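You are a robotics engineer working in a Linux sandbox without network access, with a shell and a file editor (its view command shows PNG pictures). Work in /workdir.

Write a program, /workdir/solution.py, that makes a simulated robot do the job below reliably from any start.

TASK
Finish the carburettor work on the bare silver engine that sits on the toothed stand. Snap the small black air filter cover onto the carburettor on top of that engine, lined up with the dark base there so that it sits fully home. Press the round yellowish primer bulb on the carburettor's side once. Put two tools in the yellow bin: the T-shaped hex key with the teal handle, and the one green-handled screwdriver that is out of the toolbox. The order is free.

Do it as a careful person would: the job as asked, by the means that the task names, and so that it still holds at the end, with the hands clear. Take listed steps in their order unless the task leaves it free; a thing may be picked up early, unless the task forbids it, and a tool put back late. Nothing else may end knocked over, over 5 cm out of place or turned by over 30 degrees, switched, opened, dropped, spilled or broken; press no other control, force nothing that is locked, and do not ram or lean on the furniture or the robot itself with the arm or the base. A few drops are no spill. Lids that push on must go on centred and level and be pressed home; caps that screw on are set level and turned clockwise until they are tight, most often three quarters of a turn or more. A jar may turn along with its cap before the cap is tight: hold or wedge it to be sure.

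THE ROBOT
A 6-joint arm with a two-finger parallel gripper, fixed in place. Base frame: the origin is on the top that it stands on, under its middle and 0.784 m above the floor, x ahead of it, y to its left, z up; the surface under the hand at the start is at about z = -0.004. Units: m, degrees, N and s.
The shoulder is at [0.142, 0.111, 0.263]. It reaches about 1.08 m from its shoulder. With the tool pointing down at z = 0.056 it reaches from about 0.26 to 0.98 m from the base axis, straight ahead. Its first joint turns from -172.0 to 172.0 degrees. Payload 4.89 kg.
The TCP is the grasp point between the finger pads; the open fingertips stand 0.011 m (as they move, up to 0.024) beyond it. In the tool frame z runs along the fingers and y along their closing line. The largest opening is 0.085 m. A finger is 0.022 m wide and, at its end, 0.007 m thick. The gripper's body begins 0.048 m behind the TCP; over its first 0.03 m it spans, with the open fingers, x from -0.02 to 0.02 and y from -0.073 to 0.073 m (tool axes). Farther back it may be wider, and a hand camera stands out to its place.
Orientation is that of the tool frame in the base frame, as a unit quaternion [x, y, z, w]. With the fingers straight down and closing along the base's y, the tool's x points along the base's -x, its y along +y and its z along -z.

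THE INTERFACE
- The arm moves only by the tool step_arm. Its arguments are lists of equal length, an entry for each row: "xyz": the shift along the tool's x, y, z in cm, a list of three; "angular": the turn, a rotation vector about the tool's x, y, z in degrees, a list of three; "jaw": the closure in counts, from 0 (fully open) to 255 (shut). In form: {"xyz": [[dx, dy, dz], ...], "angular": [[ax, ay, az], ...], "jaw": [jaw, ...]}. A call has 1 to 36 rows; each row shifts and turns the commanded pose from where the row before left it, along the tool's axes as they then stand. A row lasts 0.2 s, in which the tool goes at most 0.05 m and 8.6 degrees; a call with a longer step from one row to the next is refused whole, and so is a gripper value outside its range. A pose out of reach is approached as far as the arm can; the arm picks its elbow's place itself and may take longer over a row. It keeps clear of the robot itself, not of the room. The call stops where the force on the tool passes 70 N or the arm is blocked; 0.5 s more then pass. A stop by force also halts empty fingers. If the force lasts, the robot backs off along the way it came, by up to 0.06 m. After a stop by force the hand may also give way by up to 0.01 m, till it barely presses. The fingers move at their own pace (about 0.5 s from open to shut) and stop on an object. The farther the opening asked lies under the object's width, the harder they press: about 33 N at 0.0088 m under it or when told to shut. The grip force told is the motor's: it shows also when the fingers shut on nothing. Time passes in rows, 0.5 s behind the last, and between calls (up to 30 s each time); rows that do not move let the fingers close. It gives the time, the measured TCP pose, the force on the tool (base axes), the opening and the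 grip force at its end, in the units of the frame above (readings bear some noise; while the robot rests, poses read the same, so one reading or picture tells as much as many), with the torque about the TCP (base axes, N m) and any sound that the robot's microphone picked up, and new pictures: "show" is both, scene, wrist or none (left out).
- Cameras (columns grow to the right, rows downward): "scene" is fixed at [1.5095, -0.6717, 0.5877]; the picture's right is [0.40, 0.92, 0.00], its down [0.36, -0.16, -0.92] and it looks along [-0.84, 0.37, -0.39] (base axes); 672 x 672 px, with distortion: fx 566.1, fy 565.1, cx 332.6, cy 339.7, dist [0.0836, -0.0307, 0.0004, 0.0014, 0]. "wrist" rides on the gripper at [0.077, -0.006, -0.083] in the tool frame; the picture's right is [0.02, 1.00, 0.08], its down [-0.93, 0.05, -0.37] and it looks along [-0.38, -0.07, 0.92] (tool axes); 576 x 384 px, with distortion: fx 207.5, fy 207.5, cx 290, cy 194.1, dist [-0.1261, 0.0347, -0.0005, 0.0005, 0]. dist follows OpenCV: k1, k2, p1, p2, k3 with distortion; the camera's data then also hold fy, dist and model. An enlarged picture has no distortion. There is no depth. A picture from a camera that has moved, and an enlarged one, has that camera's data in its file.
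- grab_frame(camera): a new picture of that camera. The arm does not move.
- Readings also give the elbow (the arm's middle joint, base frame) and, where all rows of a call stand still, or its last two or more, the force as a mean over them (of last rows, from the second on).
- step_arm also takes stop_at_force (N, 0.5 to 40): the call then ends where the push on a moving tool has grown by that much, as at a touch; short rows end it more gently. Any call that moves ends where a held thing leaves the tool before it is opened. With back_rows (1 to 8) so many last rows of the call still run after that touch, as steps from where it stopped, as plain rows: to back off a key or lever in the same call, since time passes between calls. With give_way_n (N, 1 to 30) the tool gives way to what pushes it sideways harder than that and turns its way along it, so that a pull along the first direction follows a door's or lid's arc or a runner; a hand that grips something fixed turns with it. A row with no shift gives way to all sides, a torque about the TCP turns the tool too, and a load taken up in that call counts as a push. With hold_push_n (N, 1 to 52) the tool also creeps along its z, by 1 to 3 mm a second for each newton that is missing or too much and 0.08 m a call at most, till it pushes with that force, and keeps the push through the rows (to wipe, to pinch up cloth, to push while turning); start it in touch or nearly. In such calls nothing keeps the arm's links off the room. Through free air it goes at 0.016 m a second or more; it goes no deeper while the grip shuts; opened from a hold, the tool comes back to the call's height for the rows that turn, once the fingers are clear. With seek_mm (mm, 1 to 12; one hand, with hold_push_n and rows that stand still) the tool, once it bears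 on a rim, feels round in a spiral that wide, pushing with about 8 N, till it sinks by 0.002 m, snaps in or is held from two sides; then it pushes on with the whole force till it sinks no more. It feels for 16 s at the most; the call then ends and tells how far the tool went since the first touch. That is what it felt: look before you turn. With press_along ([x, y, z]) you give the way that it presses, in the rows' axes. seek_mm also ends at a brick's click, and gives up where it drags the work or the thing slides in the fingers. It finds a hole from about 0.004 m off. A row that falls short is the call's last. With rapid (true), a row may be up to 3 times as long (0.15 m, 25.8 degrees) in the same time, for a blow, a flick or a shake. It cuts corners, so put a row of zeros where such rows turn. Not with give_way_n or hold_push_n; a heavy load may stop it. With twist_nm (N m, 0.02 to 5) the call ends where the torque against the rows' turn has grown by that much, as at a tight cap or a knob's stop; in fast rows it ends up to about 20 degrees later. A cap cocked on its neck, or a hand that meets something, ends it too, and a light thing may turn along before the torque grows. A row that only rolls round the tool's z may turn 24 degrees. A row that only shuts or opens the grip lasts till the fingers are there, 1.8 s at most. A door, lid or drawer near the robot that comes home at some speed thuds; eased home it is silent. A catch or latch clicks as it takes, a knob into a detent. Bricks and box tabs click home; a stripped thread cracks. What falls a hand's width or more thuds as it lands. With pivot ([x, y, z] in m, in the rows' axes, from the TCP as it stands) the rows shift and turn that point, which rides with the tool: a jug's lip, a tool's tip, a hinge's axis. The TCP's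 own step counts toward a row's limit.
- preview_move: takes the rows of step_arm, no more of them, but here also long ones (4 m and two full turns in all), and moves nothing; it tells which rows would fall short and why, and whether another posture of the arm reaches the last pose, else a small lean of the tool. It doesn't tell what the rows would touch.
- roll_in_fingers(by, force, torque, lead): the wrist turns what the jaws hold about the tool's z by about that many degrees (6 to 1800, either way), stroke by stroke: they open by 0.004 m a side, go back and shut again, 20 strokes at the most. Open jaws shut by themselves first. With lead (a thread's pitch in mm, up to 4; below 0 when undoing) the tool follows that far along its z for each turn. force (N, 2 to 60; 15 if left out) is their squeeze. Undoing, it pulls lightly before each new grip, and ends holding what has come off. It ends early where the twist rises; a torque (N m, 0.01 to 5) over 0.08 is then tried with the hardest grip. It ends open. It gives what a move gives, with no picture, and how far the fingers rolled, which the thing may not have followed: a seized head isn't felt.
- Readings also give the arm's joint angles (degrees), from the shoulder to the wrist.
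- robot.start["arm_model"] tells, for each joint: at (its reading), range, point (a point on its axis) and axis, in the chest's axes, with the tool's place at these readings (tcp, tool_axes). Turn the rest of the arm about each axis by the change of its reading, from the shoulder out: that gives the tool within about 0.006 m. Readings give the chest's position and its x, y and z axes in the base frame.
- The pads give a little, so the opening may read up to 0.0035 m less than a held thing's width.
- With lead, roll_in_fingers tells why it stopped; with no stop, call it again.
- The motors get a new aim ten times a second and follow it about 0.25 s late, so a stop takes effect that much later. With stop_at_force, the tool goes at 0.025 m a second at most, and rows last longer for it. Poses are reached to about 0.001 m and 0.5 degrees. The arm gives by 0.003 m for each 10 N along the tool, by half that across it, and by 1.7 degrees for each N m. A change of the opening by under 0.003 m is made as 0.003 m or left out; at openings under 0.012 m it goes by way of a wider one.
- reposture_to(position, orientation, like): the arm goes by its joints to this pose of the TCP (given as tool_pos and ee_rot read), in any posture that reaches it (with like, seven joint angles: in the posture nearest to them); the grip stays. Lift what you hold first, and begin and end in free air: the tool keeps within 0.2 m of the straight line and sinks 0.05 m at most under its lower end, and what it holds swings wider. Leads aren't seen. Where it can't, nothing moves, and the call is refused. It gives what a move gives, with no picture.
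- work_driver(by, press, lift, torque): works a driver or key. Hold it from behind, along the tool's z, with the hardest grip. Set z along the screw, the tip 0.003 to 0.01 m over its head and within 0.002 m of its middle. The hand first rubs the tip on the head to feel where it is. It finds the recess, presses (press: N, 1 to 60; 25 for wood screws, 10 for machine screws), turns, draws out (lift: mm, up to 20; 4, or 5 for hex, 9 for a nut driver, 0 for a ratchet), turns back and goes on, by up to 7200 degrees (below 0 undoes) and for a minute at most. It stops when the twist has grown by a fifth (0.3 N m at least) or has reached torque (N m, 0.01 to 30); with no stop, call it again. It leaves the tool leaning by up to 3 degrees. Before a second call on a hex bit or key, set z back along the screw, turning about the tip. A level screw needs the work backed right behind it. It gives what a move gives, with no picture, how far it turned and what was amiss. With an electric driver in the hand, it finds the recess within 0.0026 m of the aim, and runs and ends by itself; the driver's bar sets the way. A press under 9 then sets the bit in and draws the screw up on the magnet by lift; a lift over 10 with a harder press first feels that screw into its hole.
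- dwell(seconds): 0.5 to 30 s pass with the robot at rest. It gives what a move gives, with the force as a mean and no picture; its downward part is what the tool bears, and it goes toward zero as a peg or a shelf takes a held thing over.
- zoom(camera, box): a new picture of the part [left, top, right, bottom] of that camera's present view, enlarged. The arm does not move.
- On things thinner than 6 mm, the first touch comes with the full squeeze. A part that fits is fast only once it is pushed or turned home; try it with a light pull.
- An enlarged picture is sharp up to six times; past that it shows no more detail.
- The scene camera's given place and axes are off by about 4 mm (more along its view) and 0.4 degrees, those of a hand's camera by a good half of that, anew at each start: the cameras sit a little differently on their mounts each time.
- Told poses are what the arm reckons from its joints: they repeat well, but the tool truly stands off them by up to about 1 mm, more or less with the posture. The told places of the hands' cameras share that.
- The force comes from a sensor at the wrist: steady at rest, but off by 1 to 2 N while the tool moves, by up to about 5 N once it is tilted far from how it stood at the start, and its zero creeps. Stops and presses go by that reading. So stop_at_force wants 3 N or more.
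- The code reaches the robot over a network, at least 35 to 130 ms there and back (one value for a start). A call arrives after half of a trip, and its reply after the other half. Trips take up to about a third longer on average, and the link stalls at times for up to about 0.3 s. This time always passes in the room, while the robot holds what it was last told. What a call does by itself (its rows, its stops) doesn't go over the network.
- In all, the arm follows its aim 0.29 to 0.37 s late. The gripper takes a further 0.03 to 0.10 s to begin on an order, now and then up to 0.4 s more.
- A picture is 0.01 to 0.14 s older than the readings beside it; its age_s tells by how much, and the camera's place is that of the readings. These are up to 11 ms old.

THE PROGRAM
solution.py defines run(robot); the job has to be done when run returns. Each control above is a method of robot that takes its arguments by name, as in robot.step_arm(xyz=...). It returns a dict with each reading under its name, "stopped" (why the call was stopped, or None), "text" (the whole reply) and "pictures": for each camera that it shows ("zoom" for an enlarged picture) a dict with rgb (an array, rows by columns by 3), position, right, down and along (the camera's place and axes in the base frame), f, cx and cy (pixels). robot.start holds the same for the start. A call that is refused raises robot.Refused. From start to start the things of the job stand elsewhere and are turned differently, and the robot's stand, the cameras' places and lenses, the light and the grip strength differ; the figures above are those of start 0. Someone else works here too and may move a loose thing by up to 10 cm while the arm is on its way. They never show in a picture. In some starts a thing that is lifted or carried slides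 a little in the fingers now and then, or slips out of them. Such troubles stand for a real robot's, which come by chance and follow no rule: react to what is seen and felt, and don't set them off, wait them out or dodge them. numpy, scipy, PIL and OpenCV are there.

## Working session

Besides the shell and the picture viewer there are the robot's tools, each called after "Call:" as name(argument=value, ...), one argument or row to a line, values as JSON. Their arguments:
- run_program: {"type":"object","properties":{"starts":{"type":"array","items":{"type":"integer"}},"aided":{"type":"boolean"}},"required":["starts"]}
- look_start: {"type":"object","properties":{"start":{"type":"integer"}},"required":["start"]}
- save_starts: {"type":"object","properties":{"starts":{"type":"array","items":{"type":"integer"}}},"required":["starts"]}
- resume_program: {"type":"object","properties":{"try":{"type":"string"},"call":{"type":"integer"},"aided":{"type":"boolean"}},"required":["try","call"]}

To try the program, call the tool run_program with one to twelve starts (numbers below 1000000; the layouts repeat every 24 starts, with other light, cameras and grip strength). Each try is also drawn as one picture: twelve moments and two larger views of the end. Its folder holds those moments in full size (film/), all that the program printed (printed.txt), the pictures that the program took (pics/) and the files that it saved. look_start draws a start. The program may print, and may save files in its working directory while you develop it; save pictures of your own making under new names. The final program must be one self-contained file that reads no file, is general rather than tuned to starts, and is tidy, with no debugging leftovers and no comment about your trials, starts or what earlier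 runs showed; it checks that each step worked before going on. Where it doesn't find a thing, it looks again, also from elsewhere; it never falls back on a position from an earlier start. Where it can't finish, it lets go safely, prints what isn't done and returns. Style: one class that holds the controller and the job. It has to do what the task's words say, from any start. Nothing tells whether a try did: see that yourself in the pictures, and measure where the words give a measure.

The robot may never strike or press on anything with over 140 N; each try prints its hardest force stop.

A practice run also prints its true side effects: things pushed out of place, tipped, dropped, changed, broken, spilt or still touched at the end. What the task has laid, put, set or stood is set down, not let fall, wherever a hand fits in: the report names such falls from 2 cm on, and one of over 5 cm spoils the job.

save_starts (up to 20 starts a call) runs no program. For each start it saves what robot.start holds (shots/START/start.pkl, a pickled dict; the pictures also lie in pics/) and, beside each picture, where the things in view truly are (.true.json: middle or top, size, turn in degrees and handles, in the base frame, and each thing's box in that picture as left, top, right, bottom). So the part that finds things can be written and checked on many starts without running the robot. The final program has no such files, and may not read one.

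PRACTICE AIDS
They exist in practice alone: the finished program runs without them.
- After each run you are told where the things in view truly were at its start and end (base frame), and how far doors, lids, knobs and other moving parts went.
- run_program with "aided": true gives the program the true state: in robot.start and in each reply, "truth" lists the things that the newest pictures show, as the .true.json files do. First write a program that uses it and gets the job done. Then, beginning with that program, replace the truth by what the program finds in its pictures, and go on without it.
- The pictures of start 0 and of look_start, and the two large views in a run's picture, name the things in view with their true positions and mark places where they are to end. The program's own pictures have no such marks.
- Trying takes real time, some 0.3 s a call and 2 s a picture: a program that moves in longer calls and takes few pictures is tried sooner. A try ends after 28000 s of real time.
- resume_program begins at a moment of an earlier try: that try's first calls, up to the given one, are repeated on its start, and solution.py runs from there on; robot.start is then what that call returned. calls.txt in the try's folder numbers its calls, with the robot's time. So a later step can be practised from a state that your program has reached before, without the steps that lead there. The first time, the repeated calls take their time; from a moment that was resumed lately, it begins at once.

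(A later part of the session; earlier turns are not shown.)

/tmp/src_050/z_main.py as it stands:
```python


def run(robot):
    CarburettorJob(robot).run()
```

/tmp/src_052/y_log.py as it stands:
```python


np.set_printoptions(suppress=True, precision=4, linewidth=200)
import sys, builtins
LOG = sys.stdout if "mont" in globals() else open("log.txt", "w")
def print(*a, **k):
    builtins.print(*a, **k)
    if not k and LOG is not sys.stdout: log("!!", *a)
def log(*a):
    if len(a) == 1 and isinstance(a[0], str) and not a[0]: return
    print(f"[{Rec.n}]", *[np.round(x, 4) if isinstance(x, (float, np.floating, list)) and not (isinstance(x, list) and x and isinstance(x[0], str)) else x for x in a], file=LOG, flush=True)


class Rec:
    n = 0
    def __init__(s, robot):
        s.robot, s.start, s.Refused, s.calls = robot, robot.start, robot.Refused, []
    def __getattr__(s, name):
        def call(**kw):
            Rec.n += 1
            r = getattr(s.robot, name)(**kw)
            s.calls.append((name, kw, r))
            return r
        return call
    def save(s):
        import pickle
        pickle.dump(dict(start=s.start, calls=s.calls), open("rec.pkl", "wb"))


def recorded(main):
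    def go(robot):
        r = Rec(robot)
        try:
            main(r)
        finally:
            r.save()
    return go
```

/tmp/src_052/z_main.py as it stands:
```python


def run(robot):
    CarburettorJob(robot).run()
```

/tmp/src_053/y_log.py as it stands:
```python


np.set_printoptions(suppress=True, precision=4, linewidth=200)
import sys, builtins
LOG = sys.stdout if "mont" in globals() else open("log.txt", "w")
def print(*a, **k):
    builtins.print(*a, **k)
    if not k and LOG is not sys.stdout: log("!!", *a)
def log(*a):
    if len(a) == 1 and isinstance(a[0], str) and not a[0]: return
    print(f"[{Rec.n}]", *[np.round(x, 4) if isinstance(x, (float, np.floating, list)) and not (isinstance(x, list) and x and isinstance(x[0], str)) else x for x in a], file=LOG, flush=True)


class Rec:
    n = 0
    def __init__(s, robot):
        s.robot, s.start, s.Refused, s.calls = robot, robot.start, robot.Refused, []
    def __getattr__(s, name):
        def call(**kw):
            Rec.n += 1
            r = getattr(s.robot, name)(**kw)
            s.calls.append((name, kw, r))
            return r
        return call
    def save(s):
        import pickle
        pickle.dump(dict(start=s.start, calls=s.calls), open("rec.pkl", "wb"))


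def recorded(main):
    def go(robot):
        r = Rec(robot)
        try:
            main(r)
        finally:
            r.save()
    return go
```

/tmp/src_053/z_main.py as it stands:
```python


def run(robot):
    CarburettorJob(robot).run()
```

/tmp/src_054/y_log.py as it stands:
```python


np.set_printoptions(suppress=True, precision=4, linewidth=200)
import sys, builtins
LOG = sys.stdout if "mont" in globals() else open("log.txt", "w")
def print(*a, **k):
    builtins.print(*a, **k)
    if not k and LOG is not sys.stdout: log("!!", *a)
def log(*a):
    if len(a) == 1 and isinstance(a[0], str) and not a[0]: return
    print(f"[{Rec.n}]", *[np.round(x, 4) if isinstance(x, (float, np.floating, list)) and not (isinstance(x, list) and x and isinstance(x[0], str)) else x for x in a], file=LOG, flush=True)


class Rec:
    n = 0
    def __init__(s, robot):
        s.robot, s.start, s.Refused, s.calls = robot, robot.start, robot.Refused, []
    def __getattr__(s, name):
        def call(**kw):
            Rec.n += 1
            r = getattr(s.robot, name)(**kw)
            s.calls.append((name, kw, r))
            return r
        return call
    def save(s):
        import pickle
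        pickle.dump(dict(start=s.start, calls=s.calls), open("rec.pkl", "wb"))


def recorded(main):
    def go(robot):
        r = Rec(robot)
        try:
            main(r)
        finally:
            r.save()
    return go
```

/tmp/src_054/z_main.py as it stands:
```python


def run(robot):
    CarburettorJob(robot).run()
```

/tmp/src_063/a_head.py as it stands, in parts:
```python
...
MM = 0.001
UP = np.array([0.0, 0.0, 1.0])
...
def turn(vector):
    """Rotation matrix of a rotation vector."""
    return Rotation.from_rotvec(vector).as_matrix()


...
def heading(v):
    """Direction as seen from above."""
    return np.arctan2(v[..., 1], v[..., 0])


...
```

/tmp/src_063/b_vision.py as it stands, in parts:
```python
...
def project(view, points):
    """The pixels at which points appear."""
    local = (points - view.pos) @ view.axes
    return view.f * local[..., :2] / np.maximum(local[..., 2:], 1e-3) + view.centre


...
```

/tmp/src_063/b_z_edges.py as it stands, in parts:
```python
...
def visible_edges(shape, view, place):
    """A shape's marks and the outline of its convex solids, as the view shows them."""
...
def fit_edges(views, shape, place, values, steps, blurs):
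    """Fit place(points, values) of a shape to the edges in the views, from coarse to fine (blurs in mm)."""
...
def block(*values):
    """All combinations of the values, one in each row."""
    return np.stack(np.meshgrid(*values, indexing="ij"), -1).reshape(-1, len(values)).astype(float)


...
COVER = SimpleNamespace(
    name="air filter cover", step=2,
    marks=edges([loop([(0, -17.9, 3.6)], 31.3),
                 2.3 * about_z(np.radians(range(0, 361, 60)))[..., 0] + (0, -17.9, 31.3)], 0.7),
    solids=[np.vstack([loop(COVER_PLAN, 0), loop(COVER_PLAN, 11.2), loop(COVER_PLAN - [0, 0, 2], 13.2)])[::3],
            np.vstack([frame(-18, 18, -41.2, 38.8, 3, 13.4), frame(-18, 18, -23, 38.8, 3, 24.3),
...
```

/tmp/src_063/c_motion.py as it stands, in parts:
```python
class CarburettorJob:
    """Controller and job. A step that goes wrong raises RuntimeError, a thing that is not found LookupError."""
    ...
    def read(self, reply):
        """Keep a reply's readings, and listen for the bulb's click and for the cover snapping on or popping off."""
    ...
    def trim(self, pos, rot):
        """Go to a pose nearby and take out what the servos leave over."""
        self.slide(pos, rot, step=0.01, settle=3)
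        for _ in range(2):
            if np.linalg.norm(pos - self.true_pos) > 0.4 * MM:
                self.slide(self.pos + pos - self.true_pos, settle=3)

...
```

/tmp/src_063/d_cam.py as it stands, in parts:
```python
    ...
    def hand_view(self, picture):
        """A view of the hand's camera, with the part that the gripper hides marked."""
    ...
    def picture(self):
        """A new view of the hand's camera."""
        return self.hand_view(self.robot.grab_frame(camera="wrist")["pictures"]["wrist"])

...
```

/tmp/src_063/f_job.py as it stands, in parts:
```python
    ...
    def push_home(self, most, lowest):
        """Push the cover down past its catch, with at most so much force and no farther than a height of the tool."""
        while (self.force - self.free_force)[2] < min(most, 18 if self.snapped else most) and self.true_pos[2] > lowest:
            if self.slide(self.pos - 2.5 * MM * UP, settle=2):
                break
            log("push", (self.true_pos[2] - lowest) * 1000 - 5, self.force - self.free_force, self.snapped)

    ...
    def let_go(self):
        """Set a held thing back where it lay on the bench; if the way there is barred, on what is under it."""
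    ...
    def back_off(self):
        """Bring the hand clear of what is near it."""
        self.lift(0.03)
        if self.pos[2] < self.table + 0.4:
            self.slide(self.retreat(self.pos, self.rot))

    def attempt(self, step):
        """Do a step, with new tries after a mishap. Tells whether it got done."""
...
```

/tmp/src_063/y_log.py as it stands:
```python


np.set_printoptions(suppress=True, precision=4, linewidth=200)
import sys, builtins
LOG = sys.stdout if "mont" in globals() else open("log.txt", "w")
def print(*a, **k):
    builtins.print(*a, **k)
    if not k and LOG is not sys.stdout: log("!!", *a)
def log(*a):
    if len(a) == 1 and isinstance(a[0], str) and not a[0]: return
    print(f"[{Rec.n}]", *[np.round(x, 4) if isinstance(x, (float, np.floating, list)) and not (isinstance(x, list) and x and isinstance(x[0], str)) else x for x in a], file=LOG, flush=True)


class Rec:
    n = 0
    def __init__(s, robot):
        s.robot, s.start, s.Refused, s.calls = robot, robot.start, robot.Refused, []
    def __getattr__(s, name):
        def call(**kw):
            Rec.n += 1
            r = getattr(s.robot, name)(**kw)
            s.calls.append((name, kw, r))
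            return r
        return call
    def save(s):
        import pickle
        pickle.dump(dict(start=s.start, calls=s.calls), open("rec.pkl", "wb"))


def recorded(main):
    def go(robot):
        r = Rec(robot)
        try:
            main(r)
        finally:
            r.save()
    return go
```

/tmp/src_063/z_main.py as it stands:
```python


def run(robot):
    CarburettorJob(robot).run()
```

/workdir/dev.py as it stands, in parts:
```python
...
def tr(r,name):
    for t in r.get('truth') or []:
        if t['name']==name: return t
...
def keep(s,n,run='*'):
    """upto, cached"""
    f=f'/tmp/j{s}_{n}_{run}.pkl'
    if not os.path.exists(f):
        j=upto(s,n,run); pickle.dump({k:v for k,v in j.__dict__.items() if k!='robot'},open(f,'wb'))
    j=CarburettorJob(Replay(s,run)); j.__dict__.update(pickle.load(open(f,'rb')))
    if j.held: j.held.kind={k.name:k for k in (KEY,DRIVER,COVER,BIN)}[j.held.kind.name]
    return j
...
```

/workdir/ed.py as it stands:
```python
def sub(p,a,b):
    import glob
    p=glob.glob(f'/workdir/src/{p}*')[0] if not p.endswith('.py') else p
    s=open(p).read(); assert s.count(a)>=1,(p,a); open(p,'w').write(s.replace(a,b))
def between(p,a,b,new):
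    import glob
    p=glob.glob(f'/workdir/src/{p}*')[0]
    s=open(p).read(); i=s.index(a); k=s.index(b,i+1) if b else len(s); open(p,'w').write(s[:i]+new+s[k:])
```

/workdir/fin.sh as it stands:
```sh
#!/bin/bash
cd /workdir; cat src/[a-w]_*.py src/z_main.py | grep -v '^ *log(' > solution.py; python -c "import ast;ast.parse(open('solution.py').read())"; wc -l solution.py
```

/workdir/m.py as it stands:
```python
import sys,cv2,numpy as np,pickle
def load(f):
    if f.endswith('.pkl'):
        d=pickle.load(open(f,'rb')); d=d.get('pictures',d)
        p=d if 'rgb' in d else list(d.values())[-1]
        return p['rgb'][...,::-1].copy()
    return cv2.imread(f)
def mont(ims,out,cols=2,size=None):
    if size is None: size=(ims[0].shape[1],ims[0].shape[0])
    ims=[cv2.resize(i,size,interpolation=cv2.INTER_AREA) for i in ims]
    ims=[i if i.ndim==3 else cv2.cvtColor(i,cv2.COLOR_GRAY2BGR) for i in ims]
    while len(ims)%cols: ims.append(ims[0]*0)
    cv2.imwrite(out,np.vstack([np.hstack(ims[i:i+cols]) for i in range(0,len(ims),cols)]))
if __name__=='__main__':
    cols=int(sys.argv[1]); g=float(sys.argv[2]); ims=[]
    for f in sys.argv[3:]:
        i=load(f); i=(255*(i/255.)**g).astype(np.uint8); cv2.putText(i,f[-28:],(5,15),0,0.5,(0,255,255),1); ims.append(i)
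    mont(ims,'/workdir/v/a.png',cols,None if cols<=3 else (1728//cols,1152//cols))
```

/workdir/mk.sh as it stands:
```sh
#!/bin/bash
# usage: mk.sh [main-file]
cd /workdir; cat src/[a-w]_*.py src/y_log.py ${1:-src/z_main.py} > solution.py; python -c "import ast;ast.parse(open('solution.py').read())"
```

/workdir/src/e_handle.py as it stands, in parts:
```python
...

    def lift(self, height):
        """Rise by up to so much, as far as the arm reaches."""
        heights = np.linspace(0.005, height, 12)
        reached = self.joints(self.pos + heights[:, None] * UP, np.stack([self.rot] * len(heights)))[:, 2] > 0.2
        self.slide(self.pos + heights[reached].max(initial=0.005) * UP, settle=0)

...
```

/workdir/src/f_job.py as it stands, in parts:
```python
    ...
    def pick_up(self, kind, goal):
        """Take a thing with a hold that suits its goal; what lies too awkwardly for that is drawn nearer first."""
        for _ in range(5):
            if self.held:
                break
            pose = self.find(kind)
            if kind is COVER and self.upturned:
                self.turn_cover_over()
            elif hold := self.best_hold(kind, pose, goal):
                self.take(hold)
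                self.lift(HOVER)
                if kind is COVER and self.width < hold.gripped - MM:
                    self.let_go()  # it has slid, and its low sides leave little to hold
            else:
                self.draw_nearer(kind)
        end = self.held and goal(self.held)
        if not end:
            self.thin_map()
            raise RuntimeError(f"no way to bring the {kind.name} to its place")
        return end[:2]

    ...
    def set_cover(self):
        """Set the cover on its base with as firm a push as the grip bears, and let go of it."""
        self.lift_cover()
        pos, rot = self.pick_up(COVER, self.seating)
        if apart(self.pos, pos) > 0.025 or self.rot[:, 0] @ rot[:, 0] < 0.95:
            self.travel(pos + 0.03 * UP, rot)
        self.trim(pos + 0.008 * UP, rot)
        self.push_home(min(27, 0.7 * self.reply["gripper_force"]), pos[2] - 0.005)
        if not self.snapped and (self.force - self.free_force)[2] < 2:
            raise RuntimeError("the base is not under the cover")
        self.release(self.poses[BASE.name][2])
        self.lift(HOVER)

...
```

Call:
resume_program(
  try="054_start149",
  call=143,
  aided=true,
)

```text
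start 149: the program ran to its end; ended at 293 s after 2 calls; force stops 0; side effects: filter cover is still touched; picture: runs/070_start149/film.png
truly, at the start (base frame, m): carburettor middle [0.693, -0.217, 0.26], turned -85.0 degrees; primer bulb middle [0.708, -0.256, 0.257], slid to -0.0 (shut 0.0, open 0.006); four millimetre tee hex key middle [0.595, -0.734, 0.0], turned -103.0 degrees; parts bin middle [0.297, -0.375, 0.058], turned -170.0 degrees; short green screwdriver middle [0.531, -0.314, -0.001], turned -108.0 degrees; choke lever middle [0.655, -0.217, 0.269], turned to 0.0 degrees (shut 0.0, open 40.0); starter cup middle [0.668, -0.219, 0.193], turned to 0.0 degrees (shut 0.0, open 360.0); intake block middle [0.706, -0.225, 0.232], turned -85.0 degrees
truly, at the end (base frame, m): carburettor middle [0.693, -0.216, 0.26], turned -86.0 degrees; primer bulb middle [0.708, -0.255, 0.257], slid to -0.0 (shut 0.0, open 0.006); parts bin middle [0.295, -0.375, 0.058], turned -170.0 degrees; air filter cover middle [0.686, -0.212, 0.318], turned 94.0 degrees; choke lever middle [0.656, -0.215, 0.269], turned to 0.0 degrees (shut 0.0, open 40.0); intake block middle [0.706, -0.225, 0.232], turned -85.0 degrees; starter cup middle [0.668, -0.219, 0.193], turned to 0.0 degrees (shut 0.0, open 360.0); bare engine middle [0.684, -0.216, 0.196], turned -85.0 degrees; stop switch wire middle [0.712, -0.119, 0.203]; sprocket engine stand middle [0.695, -0.227, 0.061], turned -50.0 degrees; oily cotton rag middle [0.567, -0.404, 0.005]; slotted cylinder cover middle [0.699, 0.108, 0.017], turned -68.0 degrees
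truly, parts that move: primer bulb slides from 0 (shut) to 6 (open) mm: -0 at the start, -0 to 5.9 on the way, -0 at the end; choke lever turns from 0 (shut) to 40 (open) degrees: 0 at the start, 0 to 0 on the way, 0 at the end; starter cup turns from 0 (shut) to 360 (open) degrees: 0 at the start, 0 to 0 on the way, 0 at the end; red pliers handle turns from 0 (shut) to 32 (open) degrees: 0 at the start, 0 to 0 on the way, 0 at the end
```

```bash
cd /workdir && ./fin.sh
```

```text
1649 solution.py
```

```bash
cd /workdir && cat > t_held.py <<'EOF'
exec(open('dev.py').read())
ims=[]
for new,s,n,run in (('067',1042,146,'061'),('068',185,152,'053'),('069',108,151,'048'),('070',149,143,'054')):
    j=keep(s,n,run); r,p,z=pickle.load(open(f'runs/{new}_start{s}/held.pkl','rb')); j.read(r)
    if not j.held: print(s,'no state'); continue
    view=j.hand_view(z['pictures']['zoom']); hold=j.held
    pos,rot=j.true_pos+j.true_rot@hold.pos,j.true_rot@hold.rot
    c=tr(p,'air filter cover')
    print(s,'width',hold.gripped,j.width,'true off',(np.array(c['centre'])-pos)@rot*1000-[0,0,13.5],'yaw',round((c['yaw']-np.degrees(heading(rot[:,0]))+180)%360-180,1),'tilt',c['tilt'],'cam side',np.sign(hold.rot[0,1]))
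    def place(points,v): return ((points-0.02*UP)@turn(v[3:]).T+0.02*UP+v[:3])@rot.T+pos
    fits=[fit_edges([view],COVER,place,np.r_[0,0,dz,a,0,0],[1,1,2,40,40,20],[2,1.2,0.5]) for dz,a in block((0,-0.005),(-0.12,0,0.12))]
    for v,m in sorted(fits,key=lambda f:-f[1]): print('   ',((place(np.array([0,0,0.0135]),v)-pos)@rot*1000-[0,0,13.5]).round(1),np.degrees(v[3:]).round(1),round(m,2))
    b=max(fits,key=lambda f:f[1])[0]; im=view.rgb.copy()
    for e in project(view,place(visible_edges(COVER,view,lambda p:place(p,b)),b)): cv2.line(im,tuple(e[0].astype(int)),tuple(e[1].astype(int)),(255,0,0),1)
    ims.append(cv2.resize(im,(400,400))[...,::-1])
mont(ims,'v/a.png',4)
EOF
timeout 570 python t_held.py
```

```text
1042 width 0.0624 0.0592 true off [-0.398  -0.8896 -7.1114] yaw 0.1 tilt 5 cam side 1.0
    [ 0.1 -3.4 -4.7] [ 4.3 -2.2  1.4] 0.76
    [ 0.  -3.4 -4.7] [ 4.3 -2.3  1.4] 0.76
    [-0.  -3.2 -4.6] [ 4.6 -2.5  1.3] 0.76
    [-0.  -3.3 -4.6] [ 4.4 -2.5  1.2] 0.76
    [-0.  -3.4 -4.7] [ 4.3 -2.6  1.3] 0.76
    [ 0.2  0.9 -1.7] [12.1 -0.1  3.9] 0.7
185 width 0.0622 0.0581 true off [-0.7124 -1.1227 -9.882 ] yaw -0.3 tilt 6 cam side 1.0
    [-0.3  0.1 -9.5] [-3.4  1.7 -1.2] 1.1
    [-0.3  0.2 -9.4] [-3.2  2.  -1.5] 1.08
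    [-0.8 -2.9 -6. ] [-1.7 -0.9  1.6] 0.94
    [-0.7 -3.1 -6.2] [-2.  -0.7  1.3] 0.94
    [-0.8 -3.1 -6.1] [-1.8 -1.2  1.6] 0.93
    [-1.8  3.3 -2.4] [11.7 -6.4  5.1] 0.92
108 width 0.0612 0.0601 true off [-0.0301 -0.6965 -6.376 ] yaw 0.6 tilt 2 cam side -1.0
    [ 0.6 -0.9 -3.8] [-1.7 -0.7  0.1] 1.2
    [ 0.6 -0.9 -3.8] [-1.7 -0.7  0.2] 1.2
    [ 0.6 -0.9 -3.8] [-1.7 -0.7  0.2] 1.2
    [ 0.6 -0.9 -3.8] [-1.7 -0.7  0.1] 1.2
    [ 0.6 -0.9 -3.8] [-1.7 -0.7  0.1] 1.2
    [ 1.3 -1.2  1.9] [ 5.4  0.2 -1.1] 0.8
149 width 0.0611 0.0589 true off [-0.3851  0.4784 -5.8763] yaw -0.0 tilt 4 cam side 1.0
    [ 0.3  0.7 -6.6] [-7.5 -0.5 -1.4] 1.42
    [ 0.4  0.5 -5.4] [-5.2  1.4 -0.7] 1.27
    [ 0.6  0.5 -5.6] [-5.6  1.6 -1.2] 1.25
    [ 0.4  0.6 -5.2] [-5.2  1.5 -0.6] 1.24
    [ 0.4  0.7 -5.2] [-5.2  1.5 -0.6] 1.23
    [ 0.3  0.7 -5.2] [-5.3  1.4 -0.7] 1.22
```

View /workdir/v/a.png

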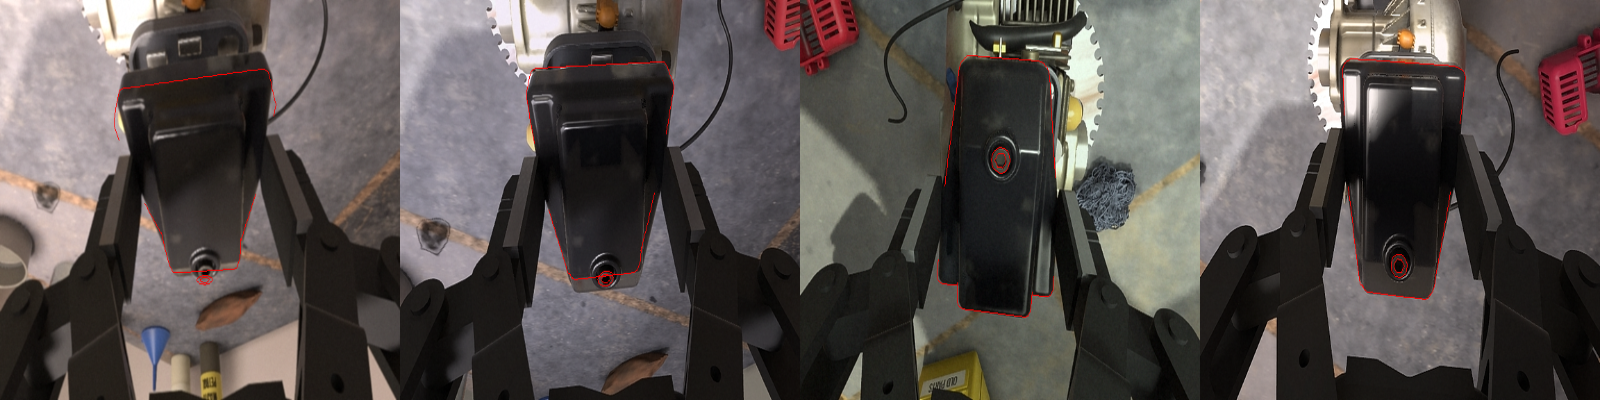

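```bash
cd /workdir && python - <<'EOF'
from ed import *
sub('f_job','''                if kind is COVER and self.width < hold.gripped - MM:
                    self.let_go()  # it has slid, and its low sides leave little to hold
''','''                if kind is COVER and self.has_slid():
                    self.let_go()  # its low sides leave little to hold
''')
sub('e_handle','''    def lift(self, height):''','''    def has_slid(self):
        """Whether the held thing has slid toward the fingertips."""
        return self.width < self.held.gripped - MM

    def lift(self, height):''')
sub('f_job','''        self.push_home(min(27, 0.7 * self.reply["gripper_force"]), pos[2] - 0.005)
''','''        self.push_home(most, pos[2] - 0.005)
''')
sub('f_job','''        self.trim(pos + 0.008 * UP, rot)
''','''        most = 6 if self.has_slid() else min(27, 0.7 * self.reply["gripper_force"])
        self.trim(pos + 0.008 * UP, rot)
''')
sub('f_job','''        """Set the cover on its base with as firm a push as the grip bears, and let go of it."""
''','''        """Set the cover on its base with as firm a push as the grip bears, and let go of it.

        If it has slid in the fingers it may have turned too, so it is left unsnapped for a look from above.
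        """
''')
EOF
cat > x4.py <<'EOF'
@recorded
def run(robot):
    import pickle, glob
    j = CarburettorJob.__new__(CarburettorJob); j.robot = robot
    states = [pickle.load(open(f, "rb")) for f in glob.glob("/workdir/states/*.pkl")]
    j.__dict__.update(dict(upturned=False, doubted=np.zeros(4), way_out=[], news={}))
    j.__dict__.update(min(states, key=lambda s: np.linalg.norm(s["true_pos"] - robot.start["tool_pos"])))
    if j.held: j.held.kind = COVER
    j.read(robot.start)
    j.attempt(j.set_cover); j.attempt(j.fit_cover); j.back_off(); j.picture()
EOF
mkdir -p states; cp /tmp/j1042_146_061.pkl /tmp/j185_152_053.pkl /tmp/j108_151_048.pkl /tmp/j149_143_054.pkl states/; ./mk.sh x4.py
```

```text
(no output)
```

Call:
resume_program(
  try="054_start149",
  call=143,
  aided=true,
)

```text
start 149: the program ran to its end; ended at 313 s after 16 calls; force stops 0; side effects: none; picture: runs/071_start149/film.png
truly, at the start (base frame, m): carburettor middle [0.693, -0.217, 0.26], turned -85.0 degrees; primer bulb middle [0.708, -0.256, 0.257], slid to -0.0 (shut 0.0, open 0.006); four millimetre tee hex key middle [0.595, -0.734, 0.0], turned -103.0 degrees; parts bin middle [0.297, -0.375, 0.058], turned -170.0 degrees; short green screwdriver middle [0.531, -0.314, -0.001], turned -108.0 degrees; choke lever middle [0.655, -0.217, 0.269], turned to 0.0 degrees (shut 0.0, open 40.0); starter cup middle [0.668, -0.219, 0.193], turned to 0.0 degrees (shut 0.0, open 360.0); intake block middle [0.706, -0.225, 0.232], turned -85.0 degrees
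truly, at the end (base frame, m): carburettor middle [0.693, -0.216, 0.26], turned -87.0 degrees; primer bulb middle [0.708, -0.255, 0.257], slid to -0.0 (shut 0.0, open 0.006); four millimetre tee hex key middle [0.302, -0.361, 0.004], turned 70.0 degrees; parts bin middle [0.295, -0.375, 0.058], turned -170.0 degrees; short green screwdriver middle [0.285, -0.321, 0.003], turned 50.0 degrees; air filter cover middle [0.689, -0.212, 0.294], turned 94.0 degrees; choke lever middle [0.656, -0.215, 0.269], turned to 0.0 degrees (shut 0.0, open 40.0); intake block middle [0.706, -0.225, 0.232], turned -86.0 degrees; starter cup middle [0.668, -0.219, 0.193], turned to -0.0 degrees (shut 0.0, open 360.0); bare engine middle [0.684, -0.216, 0.196], turned -85.0 degrees; stop switch wire middle [0.712, -0.119, 0.203]; sprocket engine stand middle [0.695, -0.227, 0.061], turned -50.0 degrees
truly, parts that move: primer bulb slides from 0 (shut) to 6 (open) mm: -0 at the start, -0 to -0 on the way, -0 at the end; choke lever turns from 0 (shut) to 40 (open) degrees: 0 at the start, 0 to 0 on the way, 0 at the end; starter cup turns from 0 (shut) to 360 (open) degrees: 0 at the start, 0 to 0 on the way, -0 at the end
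```

Call:
resume_program(
  try="048_start108",
  call=151,
  aided=true,
)

```text
start 108: the program ran to its end; ended at 354 s after 24 calls; force stops 0; side effects: none; picture: runs/072_start108/film.png
truly, at the start (base frame, m): carburettor middle [0.849, -0.231, 0.261], turned -78.0 degrees; primer bulb middle [0.87, -0.268, 0.258], slid to -0.0 (shut 0.0, open 0.006); four millimetre tee hex key middle [0.757, -0.697, 0.0], turned 76.0 degrees; parts bin middle [0.306, -0.284, 0.052], turned 124.0 degrees; short green screwdriver middle [0.696, -0.485, 0.0], turned 132.0 degrees
truly, at the end (base frame, m): carburettor middle [0.85, -0.229, 0.261], turned -80.0 degrees; primer bulb middle [0.869, -0.267, 0.258], slid to -0.0 (shut 0.0, open 0.006); four millimetre tee hex key middle [0.321, -0.289, 0.004], turned 3.0 degrees; parts bin middle [0.306, -0.284, 0.052], turned 124.0 degrees; short green screwdriver middle [0.347, -0.247, 0.004], turned 174.0 degrees; air filter cover middle [0.845, -0.226, 0.295], turned 102.0 degrees; choke lever middle [0.813, -0.233, 0.27], turned to 0.0 degrees (shut 0.0, open 40.0); right carburettor screw middle [0.877, -0.241, 0.258], turned -77.0 degrees; throttle lever middle [0.89, -0.241, 0.258], turned to -0.0 degrees (shut 0.0, open 60.0); intake block middle [0.864, -0.236, 0.233], turned -77.0 degrees; starter cup middle [0.826, -0.237, 0.194], turned to -0.0 degrees (shut 0.0, open 360.0); stop switch wire middle [0.854, -0.13, 0.204]; bare engine middle [0.841, -0.231, 0.197], turned -77.0 degrees; spark plug middle [0.934, -0.227, 0.182], turned -77.0 degrees; sprocket engine stand middle [0.852, -0.241, 0.062], turned -43.0 degrees
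truly, parts that move: primer bulb slides from 0 (shut) to 6 (open) mm: -0 at the start, -0 to -0 on the way, -0 at the end; choke lever turns from 0 (shut) to 40 (open) degrees: 0 at the start, 0 to 0 on the way, 0 at the end; throttle lever turns from 0 (shut) to 60 (open) degrees: -0 at the start, -0 to -0 on the way, -0 at the end; starter cup turns from 0 (shut) to 360 (open) degrees: 0 at the start, 0 to 0 on the way, -0 at the end
```

Call:
resume_program(
  try="053_start185",
  call=152,
  aided=true,
)

```text
start 185: the program ran to its end; ended at 285 s after 17 calls; force stops 0; side effects: none; picture: runs/073_start185/film.png
truly, at the start (base frame, m): carburettor middle [0.853, -0.359, 0.267], turned -82.0 degrees; primer bulb middle [0.87, -0.398, 0.264], slid to -0.0 (shut 0.0, open 0.006); four millimetre tee hex key middle [0.787, -0.715, 0.006], turned -70.0 degrees; parts bin middle [0.344, -0.193, 0.06], turned 152.0 degrees; short green screwdriver middle [0.539, -0.562, 0.006], turned -159.0 degrees; tin lid middle [0.607, 0.117, 0.092], turned -32.0 degrees; wire brush middle [0.633, 0.136, 0.079], turned 126.0 degrees; sealant tube middle [0.61, 0.143, 0.071], turned -47.0 degrees
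truly, at the end (base frame, m): carburettor middle [0.854, -0.358, 0.267], turned -83.0 degrees; primer bulb middle [0.871, -0.397, 0.264], slid to -0.0 (shut 0.0, open 0.006); parts bin middle [0.344, -0.193, 0.06], turned 152.0 degrees; air filter cover middle [0.849, -0.355, 0.301], turned 97.0 degrees; choke lever middle [0.817, -0.36, 0.276], turned to 0.0 degrees (shut 0.0, open 40.0); intake block middle [0.867, -0.366, 0.239], turned -82.0 degrees; starter cup middle [0.829, -0.363, 0.199], turned to 0.0 degrees (shut 0.0, open 360.0); bare engine middle [0.844, -0.359, 0.203], turned -82.0 degrees; stop switch wire middle [0.867, -0.26, 0.209]; sprocket engine stand middle [0.855, -0.369, 0.068], turned -47.0 degrees
truly, parts that move: primer bulb slides from 0 (shut) to 6 (open) mm: -0 at the start, -0 to -0 on the way, -0 at the end; choke lever turns from 0 (shut) to 40 (open) degrees: 0 at the start, 0 to 0 on the way, 0 at the end; starter cup turns from 0 (shut) to 360 (open) degrees: -0 at the start, -0 to -0 on the way, 0 at the end
```

Call:
resume_program(
  try="061_start1042",
  call=146,
  aided=true,
)

```text
start 1042: the program ran to its end; ended at 1229 s after 551 calls; force stops 0; side effects: none; picture: runs/074_start1042/film.png
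truly, at the start (base frame, m): carburettor middle [0.419, -0.61, 0.268], turned -122.0 degrees; primer bulb middle [0.408, -0.651, 0.264], slid to -0.0 (shut 0.0, open 0.006); four millimetre tee hex key middle [0.174, -1.061, 0.007], turned -55.0 degrees; parts bin middle [0.068, -0.503, 0.057], turned -7.0 degrees; short green screwdriver middle [0.183, -0.482, 0.007], turned -99.0 degrees
truly, at the end (base frame, m): carburettor middle [0.419, -0.612, 0.268], turned -120.0 degrees; primer bulb middle [0.41, -0.653, 0.264], slid to -0.0 (shut 0.0, open 0.006); four millimetre tee hex key middle [0.058, -0.469, 0.011], turned 112.0 degrees; parts bin middle [0.068, -0.503, 0.057], turned -7.0 degrees; short green screwdriver middle [0.019, -0.533, 0.01], turned -106.0 degrees; air filter cover middle [0.418, -0.606, 0.302], turned 58.0 degrees; choke lever middle [0.389, -0.591, 0.277], turned to 0.0 degrees (shut 0.0, open 40.0); throttle lever middle [0.442, -0.646, 0.264], turned to -0.0 degrees (shut 0.0, open 60.0); intake block middle [0.426, -0.625, 0.239], turned -121.0 degrees; starter cup middle [0.398, -0.598, 0.2], turned to -0.0 degrees (shut 0.0, open 360.0); bare engine middle [0.413, -0.604, 0.204], turned -121.0 degrees; stop switch wire middle [0.493, -0.542, 0.21]; spark plug middle [0.482, -0.666, 0.188], turned -121.0 degrees; sprocket engine stand middle [0.414, -0.619, 0.068], turned -87.0 degrees
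truly, parts that move: primer bulb slides from 0 (shut) to 6 (open) mm: -0 at the start, -0 to -0 on the way, -0 at the end; choke lever turns from 0 (shut) to 40 (open) degrees: 0 at the start, 0 to 0 on the way, 0 at the end; throttle lever turns from 0 (shut) to 60 (open) degrees: -0 at the start, -0 to -0 on the way, -0 at the end; starter cup turns from 0 (shut) to 360 (open) degrees: -0 at the start, -0 to -0 on the way, -0 at the end
Trying again: the air filter cover slipped out of the fingers.
Trying again: the cover has not snapped on.
Trying again: the cover has not snapped on.
Trying again: the air filter cover slipped out of the fingers.
Trying again: the air filter cover slipped out of the fingers.
```

```bash
cd /workdir && cp /tmp/solution_063.py solution.py; for d in runs/07[1-4]_*; do echo $d; cut -c1-110 $d/log.txt | sed 's/air filter cover/cov/' | grep -v plan; done; for r in 071 072 073 074; do python chk.py $r; done
```

```text
runs/071_start149
[4] push 5.7957 [ 0.   -0.49  0.16] False
[5] push 3.6957 [-0.32 -0.47  0.19] False
[6] push 1.6957 [-0.14 -0.6   1.19] False
[7] push 1.5957 [-0.98 -0.13  6.73] False
[8] push 1.2957 [-1.3   0.22 11.05] False
[9] push 1.1957 [-2.12  0.33 15.13] False
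[10] push -0.4043 [-2.98  0.52 17.88] False
[11] push -1.1043 [-4.93  1.73 23.36] True
runs/072_start108
[4] push 6.8804 [-0.02 -0.31  2.66] False
[5] push 6.7804 [-0.49  0.01  5.79] False
[6] push 6.4804 [-1.21  0.48  9.44] False
[12] cov [ 0.846  -0.2248  0.2822  8.0997] [0.7776 0.7776]
[12] cover off [ 0.4668 -2.3381  0.    ] 1.9547
[16] push 9.8878 [ 0.27 -0.31 -0.47] False
[17] push 9.0878 [0.39 0.1  2.26] False
[18] push 8.9878 [0.19 0.28 7.07] False
[19] push 8.7878 [ 0.04  0.38 11.03] False
[20] push 7.7878 [-1.35  0.6  14.94] True
[21] push 7.7878 [-1.46  1.16 18.64] True
runs/073_start185
[4] push 5.5887 [-0.36 -0.22  0.3 ] False
[5] push 3.0887 [-0.12 -0.48  0.2 ] False
[6] push 2.0887 [ 0.13 -0.24  2.36] False
[7] push 1.7887 [-0.47  0.13  7.35] False
[8] push 1.5887 [-1.06  0.46 10.46] False
[9] push -0.0113 [-1.74  0.78 12.02] False
[10] push -0.1113 [-2.38 -0.21 15.87] False
[11] push -0.6113 [-2.1   1.22 20.59] True
runs/074_start1042
[1] !! Trying again: the cov slipped out of the fingers.
[8] cov [ 0.5058 -0.4681 -0.0017  0.7508] 0.692 1.0813
[8] cov [ 0.4997 -0.512  -0.0017  0.9798] 0.18 0.2425
[8] cov [ 0.5513 -0.5238 -0.0017  5.2804] 0.2945 0.3279
[13] cov [ 0.5154 -0.4752 -0.0017  0.7642] 0.8751 1.0623
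[15] cov [ 0.5174 -0.4748 -0.0017  0.773 ] 0.8369 1.6679
[23] gripped cov 0.0632 [ 1.21  0.28 -0.64] 29.0 [0.0001 0.0002 0.0007]
[29] push 5.8271 [ 0.61 -0.06  0.42] False
[30] push 3.0271 [0.2  0.05 0.48] False
[31] push 2.3271 [0.38 1.18 3.76] False
[32] push 0.6271 [-0.84  1.96  6.44] False
[33] push -1.9729 [-0.7   1.09  5.04] False
[34] push -2.3729 [0.27 1.66 9.88] False
[35] push -2.8729 [ 0.14  1.98 14.28] False
[36] push -2.9729 [-1.15  1.97 18.65] False
[37] push -4.7729 [-1.96  0.54 21.43] False
[43] cov [ 0.419  -0.602   0.2885  1.0285] [0.8882 0.8889]
[43] cover off [0.9884 0.8134 0.    ] 0.216
[47] push 9.2973 [0.03 0.13 0.08] False
[48] push 6.3973 [ 0.27 -0.09  0.45] False
[49] push 4.2973 [ 0.15 -0.25  0.73] False
[50] push 1.1973 [-0.03 -0.09  0.56] False
[51] push -1.0027 [0.07 0.13 0.62] False
[52] push -3.5027 [ 0.48 -0.53  0.63] False
[53] push -5.5027 [ 0.03 -0.16  0.75] False
[57] cov [ 0.421  -0.6043  0.2885  7.3171] [0.9382 0.5649]
[57] cover off [ 0.0665 -2.1278  0.    ] 0.53
[59] cov [ 0.4278 -0.6053  0.2885  1.0512] [0.5912 0.9241]
[67] gripped cov 0.0601 [-0.13 -0.15  0.79] 29.1 [-0.0009 -0.0001  0.0008]
[72] push 5.7761 [0.18 0.02 0.12] False
[73] push 2.5761 [-0.06  0.25 -0.41] False
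[74] push 0.5761 [0.29 0.41 0.7 ] False
[75] push 0.4761 [0.02 1.21 4.63] False
[76] push 0.4761 [-0.48  2.58 10.38] False
[77] push 0.3761 [-0.73  3.33 14.47] False
[78] push -0.2239 [-1.04  4.18 19.21] False
[79] push -2.6239 [ 1.07  2.86 19.48] False
[80] push -3.1239 [ 0.18  1.6  21.87] False
[86] cov [ 0.4142 -0.6012  0.2885  7.3063] [0.8312 0.8311]
[86] cover off [-0.8397  5.3757  0.    ] -0.0924
[88] cov [ 0.4168 -0.6037  0.2885  1.0111] [1.0356 1.0357]
[96] gripped cov 0.0601 [-0.25  0.3   0.68] 28.7 [-0.0001 -0.0004  0.0006]
[101] push 6.3761 [ 0.13  0.03 -0.12] False
[102] push 3.8761 [-0.11  0.17 -0.29] False
[103] push 0.7761 [-0.11  0.14  0.2 ] False
[104] push 0.4761 [-0.63  0.96  4.36] False
[105] push 0.4761 [-1.02  1.93  8.95] False
[106] push 0.3761 [-1.49  3.03 14.55] False
[107] push -0.0239 [-1.73  4.05 18.5 ] False
[108] push -1.6239 [-1.16  1.78 18.73] False
[109] push -2.8239 [ 0.05  0.28 20.81] False
[115] cov [ 0.41   -0.5997  0.2885  1.0337] [0.5059 0.8749]
[115] cover off [-1.7415  9.7527  0.    ] 0.5155
[117] cov [ 0.4172 -0.6041  0.2885  1.0377] [0.9941 0.9939]
[125] gripped cov 0.0601 [ 0.09 -0.05  0.63] 29.4 [-0.0005  0.0004  0.0004]
[130] push 5.6761 [-0.37 -0.23 -0.19] False
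[131] push 3.4761 [-0.42  0.42 -0.18] False
[132] push 1.0761 [-0.37  0.31 -0.02] False
[133] push 0.1761 [-0.98  1.35  4.09] False
[134] push 0.1761 [-1.32  2.24  8.26] False
[135] push 0.0761 [-1.8   3.37 14.02] False
[136] push -0.2239 [-2.51  4.2  17.9 ] False
[137] push -1.5239 [-0.72  3.48 19.83] False
[138] push -2.9239 [-0.5   3.49 21.15] False
[144] cov [ 0.4097 -0.5998  0.2885  1.022 ] [0.5036 0.8765]
[144] cover off [-1.9584  9.8743  0.    ] -0.1538
[146] cov [ 0.4189 -0.6003  0.2885  1.0566] [0.6158 0.7649]
[154] gripped cov 0.0601 [ 0.21 -0.08  0.35] 28.7 [ 0.0005 -0.      0.0012]
[158] push 5.9761 [-0.61 -0.47 -0.36] False
[159] push 2.5761 [ 0.4   0.01 -0.47] False
[160] push 0.9761 [-0.09  0.56  0.77] False
[161] push 0.8761 [-0.57  1.71  6.23] False
[162] push 0.8761 [-0.93  2.59 10.24] False
[163] push 0.7761 [-1.7   3.95 15.92] False
[164] push -0.3239 [-3.38  2.88 18.7 ] False
[165] push -2.4239 [ 0.6   2.1  19.74] False
[166] push -3.5239 [ 0.44 -0.09 21.43] False
[172] cov [ 0.4134 -0.6012  0.2885  7.2929] [0.8487 0.8483]
[174] cov [ 0.4162 -0.6038  0.2885  7.2782] [1.0123 1.0123]
[181] gripped cov 0.0601 [-0.27  0.33  0.39] 28.8 [-0.0001  0.0002  0.0002]
[186] put down cov [ 0.0008 -0.0027  0.0023] [-0.36  0.89  5.62]
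[189] !! Trying again: the cover has not snapped on.
[194] base [ 0.4197 -0.6048  0.2862  4.155 ] 1.3508
[194] cover off [1377.6115 -319.6664 1000.    ] 48.2127
[199] cov [ 0.5106 -0.4711 -0.0017  0.7704] 0.9435 1.0895
[201] cov [ 0.5094 -0.4687 -0.0017  0.7611] 0.9123 1.6293
[209] gripped cov 0.0632 [ 0.66  0.05 -0.91] 28.7 [ 0.     -0.0004  0.0004]
[215] push 5.8209 [ 0.45  0.13 -0.17] False
[216] push 2.4209 [ 0.41 -0.16  0.44] False
[217] push 2.1209 [0.41 0.26 4.12] False
[218] push -0.1791 [0.14 0.65 4.48] False
[219] push -2.7791 [-0.8   1.46  4.44] False
[220] push -3.4791 [-0.33  1.46  8.38] False
[221] push -3.6791 [-0.14  1.32 12.51] False
[222] push -3.7791 [-1.82  4.18 17.02] False
[223] push -4.5791 [-0.63  2.08 21.04] False
[229] cov [ 0.4152 -0.6047  0.2882  0.9868] [0.4301 0.9089]
[229] cover off [-2.3288  3.8573  0.    ] -1.5259
[231] cov [ 0.4232 -0.6105  0.2882  0.9878] [0.6177 0.9729]
[239] gripped cov 0.0596 [-0.42 -0.36 -0.23] 29.4 [ 0.0006 -0.0003 -0.    ]
[244] push 5.6834 [ 0.16 -1.   -0.36] False
[245] push 2.7834 [ 0.25 -0.87 -0.23] False
[246] push 0.4834 [-0.04 -0.42  0.15] False
[247] push -0.4166 [-0.12  0.34  3.28] False
[248] push -0.5166 [-0.69  1.71  8.6 ] False
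[249] push -0.5166 [-0.78  2.38 12.76] False
[250] push -0.7166 [-1.43  3.59 18.61] False
[251] push -2.2166 [-0.05  3.2  19.81] False
[252] push -2.6166 [-0.68  4.34 23.89] False
[258] cov [ 0.4148 -0.603   0.2882  1.0168] [0.8892 0.8894]
[258] cover off [-1.1171  5.0542  0.    ] 0.1965
[260] cov [ 0.4177 -0.6056  0.2882  1.0044] [0.9981 0.9985]
[268] gripped cov 0.0601 [-0.34 -0.1   0.02] 28.7 [-0.0005  0.      0.0004]
[272] push 5.4834 [-0.31  0.43 -0.5 ] False
[273] push 3.0834 [-0.5  -0.15  0.13] False
[274] push 0.5834 [-0.13  0.35 -0.44] False
[275] push 0.4834 [-0.41  1.08  3.65] False
[276] push 0.3834 [-1.06  2.65  9.66] False
[277] push 0.3834 [-1.21  3.26 13.78] False
[278] push -0.1166 [-1.43  4.17 18.86] False
[279] push -2.7166 [ 0.07  3.07 19.45] False
[280] push -3.2166 [ 1.33  3.94 23.47] False
[286] cov [ 0.4111 -0.6007  0.2882  1.0189] [0.5128 0.8853]
[286] cover off [-1.1537  9.4512  0.    ] 0.3144
[288] cov [ 0.4185 -0.6057  0.2882  1.0223] [0.5733 0.9657]
[296] gripped cov 0.0596 [-0.31 -0.17  0.32] 28.9 [ 0.0003 -0.0001  0.0001]
[301] push 5.5834 [-0.11 -0.59 -0.6 ] False
[302] push 3.3834 [-0.01 -0.46 -0.25] False
[303] push 0.8834 [ 0.19 -0.26  0.05] False
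[304] push -0.0166 [-0.09  0.29  4.15] False
[305] push -0.0166 [-0.42  1.13  8.32] False
[306] push -0.1166 [-0.67  1.85 12.43] False
[307] push -0.3166 [-1.42  3.06 18.11] False
[308] push -1.7166 [-0.05  2.66 19.33] False
[309] push -3.0166 [ 0.    3.57 21.79] False
[315] cov [ 0.4145 -0.6029  0.2882  7.2962] [0.8656 0.8654]
[315] cover off [-1.1924  5.3747  0.    ] -0.0223
[317] cov [ 0.4173 -0.6054  0.2882  7.2853] [1.0121 1.0121]
[324] gripped cov 0.0601 [ 0.49 -0.35 -0.43] 29.1 [-0.0001  0.0001  0.0005]
[329] push 4.6834 [ 0.4  -0.01 -0.45] False
[330] push 2.7834 [ 0.31  0.2  -0.12] False
[331] push 0.3834 [ 0.19 -0.23  0.35] False
[332] push 0.2834 [-0.31  0.54  4.47] False
[333] push 0.1834 [-0.75  1.91 10.35] False
[334] push 0.1834 [-1.    2.65 14.42] False
[335] push -0.2166 [-1.34  3.61 19.24] False
[336] push -2.5166 [ 0.41  2.95 19.76] False
[337] push -3.4166 [-0.75  4.15 23.45] False
[343] cov [ 0.4148 -0.6028  0.2882  1.0118] [0.8749 0.8751]
[345] cov [ 0.4175 -0.6054  0.2882  1.002 ] [0.9917 0.9915]
[353] gripped cov 0.0601 [-0.2   0.03  2.58] 28.9 [-0.      0.0001  0.0008]
[358] put down cov [ 0.0009 -0.003   0.001 ] [-1.48  1.14  5.4 ]
[361] !! Trying again: the cover has not snapped on.
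[366] base [ 0.4196 -0.6053  0.2863  4.1729] 1.3194
[366] cover off [1371.6549 -344.3295 1000.    ] 48.2127
[371] cov [ 0.5019 -0.4642 -0.0017  0.7761] 0.9651 1.0796
[373] cov [ 0.5003 -0.4619 -0.0017  0.7695] 0.9681 1.6121
[381] gripped cov 0.0632 [ 0.13 -0.16 -0.88] 28.1 [0.0005 0.0001 0.0005]
[387] push 5.947 [-0.28 -0.35  0.04] False
[388] push 3.747 [-0.22 -0.46  0.26] False
[389] push 0.947 [-0.38 -0.07  1.05] False
[390] push 0.147 [-1.36  1.28  4.93] False
[391] push -1.153 [-2.12  0.73  5.61] False
[392] push -1.753 [-2.72  2.07 10.09] False
[393] push -1.953 [-3.03  2.5  16.  ] False
[394] push -2.153 [-3.51  3.29 20.2 ] False
[400] cov [ 0.4171 -0.6063  0.2883  1.0332] [0.6784 0.961 ]
[400] cover off [-2.1057  1.628   0.    ] 0.1061
[404] push 6.3107 [ 0.8   0.4  -0.14] False
[405] push 4.5107 [0.7  0.32 0.  ] False
[406] push 1.4107 [ 0.42  0.14 -0.08] False
[407] push -1.7893 [-0.15  0.05  0.03] False
[408] push -3.6893 [ 0.19 -0.2  -0.13] False
[409] push -6.7893 [-0.01 -0.22  0.54] False
[413] cov [ 0.4177 -0.6046  0.2883  1.0198] [0.5378 0.538 ]
[414] askew [ 0.4186 -0.6048  0.2971  1.019 ] [ 5.3564 -2.519   0.    ] 1.1879
[423] gripped cov 0.0628 [-0.21 -0.73  0.4 ] 28.7 [-0.0003 -0.0001  0.0005]
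[425] !! Trying again: the cov slipped out of the fingers.
[430] base [ 0.4196 -0.6052  0.2861  4.1698] 1.3217
[431] askew [ 0.4291 -0.6036  0.2788  5.7592] [ 0.9131 17.8244  0.    ] 0.6424
[431] cover off [1372.742  -339.9695 1000.    ] 48.2127
[436] cov [ 0.4094 -0.5267 -0.0017  2.2259] 0.2208 0.3628
[436] cov [ 0.5048 -0.5195 -0.0017  0.5256] 0.1395 0.3063
[436] cov [ 0.542  -0.4194 -0.0017  5.385 ] 0.2534 0.3578
[441] cov [ 0.2945 -0.4065 -0.0017  3.611 ] 0.9719 1.1455
[443] cov [ 0.2977 -0.3993 -0.0017  3.6018] 0.4744 1.466
[451] gripped cov 0.0632 [-0.55  0.04  0.82] 28.9 [ 0.0004 -0.0007  0.0001]
[453] !! Trying again: the cov slipped out of the fingers.
[458] base [ 0.4201 -0.6056  0.2863  4.1711] 1.2976
[459] askew [ 0.3847 -0.5716  0.3084  3.0621] [-3.1549 59.3082  0.    ] 0.7109
[459] cover off [1372.2879 -341.7981 1000.    ] 48.2127
[464] cov [ 0.2684 -0.3307 -0.0017  4.3857] 1.0095 1.1679
[466] cov [ 0.269  -0.335  -0.0017  4.4836] 0.5496 1.5955
[474] gripped cov 0.0628 [-0.37 -0.14  0.18] 28.3 [0.0007 0.0005 0.0004]
[482] put down cov [ 0.0001 -0.0001  0.0005] [-0.82  1.09  5.75]
[491] cov [ 0.412  -0.3933 -0.0017  5.4582] 0.9822 1.218
[497] quarter 0.0609 [-0.0002 -0.0006  0.0024] [-0.6  0.2  0.1]
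[503] quarter 0.0596 [ 0.0004 -0.0001  0.0001] [-0.74 -0.5   0.03]
[511] cov [ 0.4269 -0.3838 -0.0017  2.3076] 1.267 1.1077
[514] cov [ 0.4281 -0.3826 -0.0017  2.3106] 1.1899 1.0449
[522] gripped cov 0.0624 [-0.34 -0.52 -0.01] 28.5 [-0.0007 -0.0002  0.0006]
[528] push 5.0025 [-0.05  0.18  0.59] False
[529] push 2.9025 [-0.42  0.12 -0.04] False
[530] push 1.7025 [-0.54  0.8   3.27] False
[531] push 1.5025 [-1.05  1.74  8.8 ] False
[532] push 1.3025 [-1.32  2.5  12.68] False
[533] push -0.1975 [-0.97  3.17 16.3 ] False
[534] push -0.2975 [-2.64  3.92 21.07] False
[540] cov [ 0.4199 -0.6056  0.2883  7.2907] [1.027  1.0268]
[540] cover off [-0.1331  0.1678  0.    ] -1.2593
[544] push 9.3238 [-0.05 -0.05  1.76] False
[545] push 9.2238 [-0.26  0.44  6.53] False
[546] push 9.1238 [-0.42  1.31 12.51] False
[547] push 9.0238 [-0.54  2.06 16.6 ] False
[548] push 8.0238 [-0.65  4.45 21.21] True
071_start149 16 {'key': [-9, -12, 13], 'drv': [0, -54, 12]} 11:snap | F24 
072_start108 24 {'key': [-12, -9, 12], 'drv': [7, -54, 12]} 20:snap | F19 
073_start185 17 {} 11:snap | F20 
074_start1042 551 {'key': [-14, 32, 13], 'drv': [-44, -35, 12]} 424:thud 425:thud 453:thud 548:snap | F24 ['424:stopped in row 4: the held t', '453:stopped in row 10: the held ', '497:stopped in row 7: the force ']
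      [1] !! Trying again: the air filter cover slipped out of the fingers.
      [189] !! Trying again: the cover has not snapped on.
      [361] !! Trying again: the cover has not snapped on.
      [425] !! Trying again: the air filter cover slipped out of the fingers.
      [453] !! Trying again: the air filter cover slipped out of the fingers.
```

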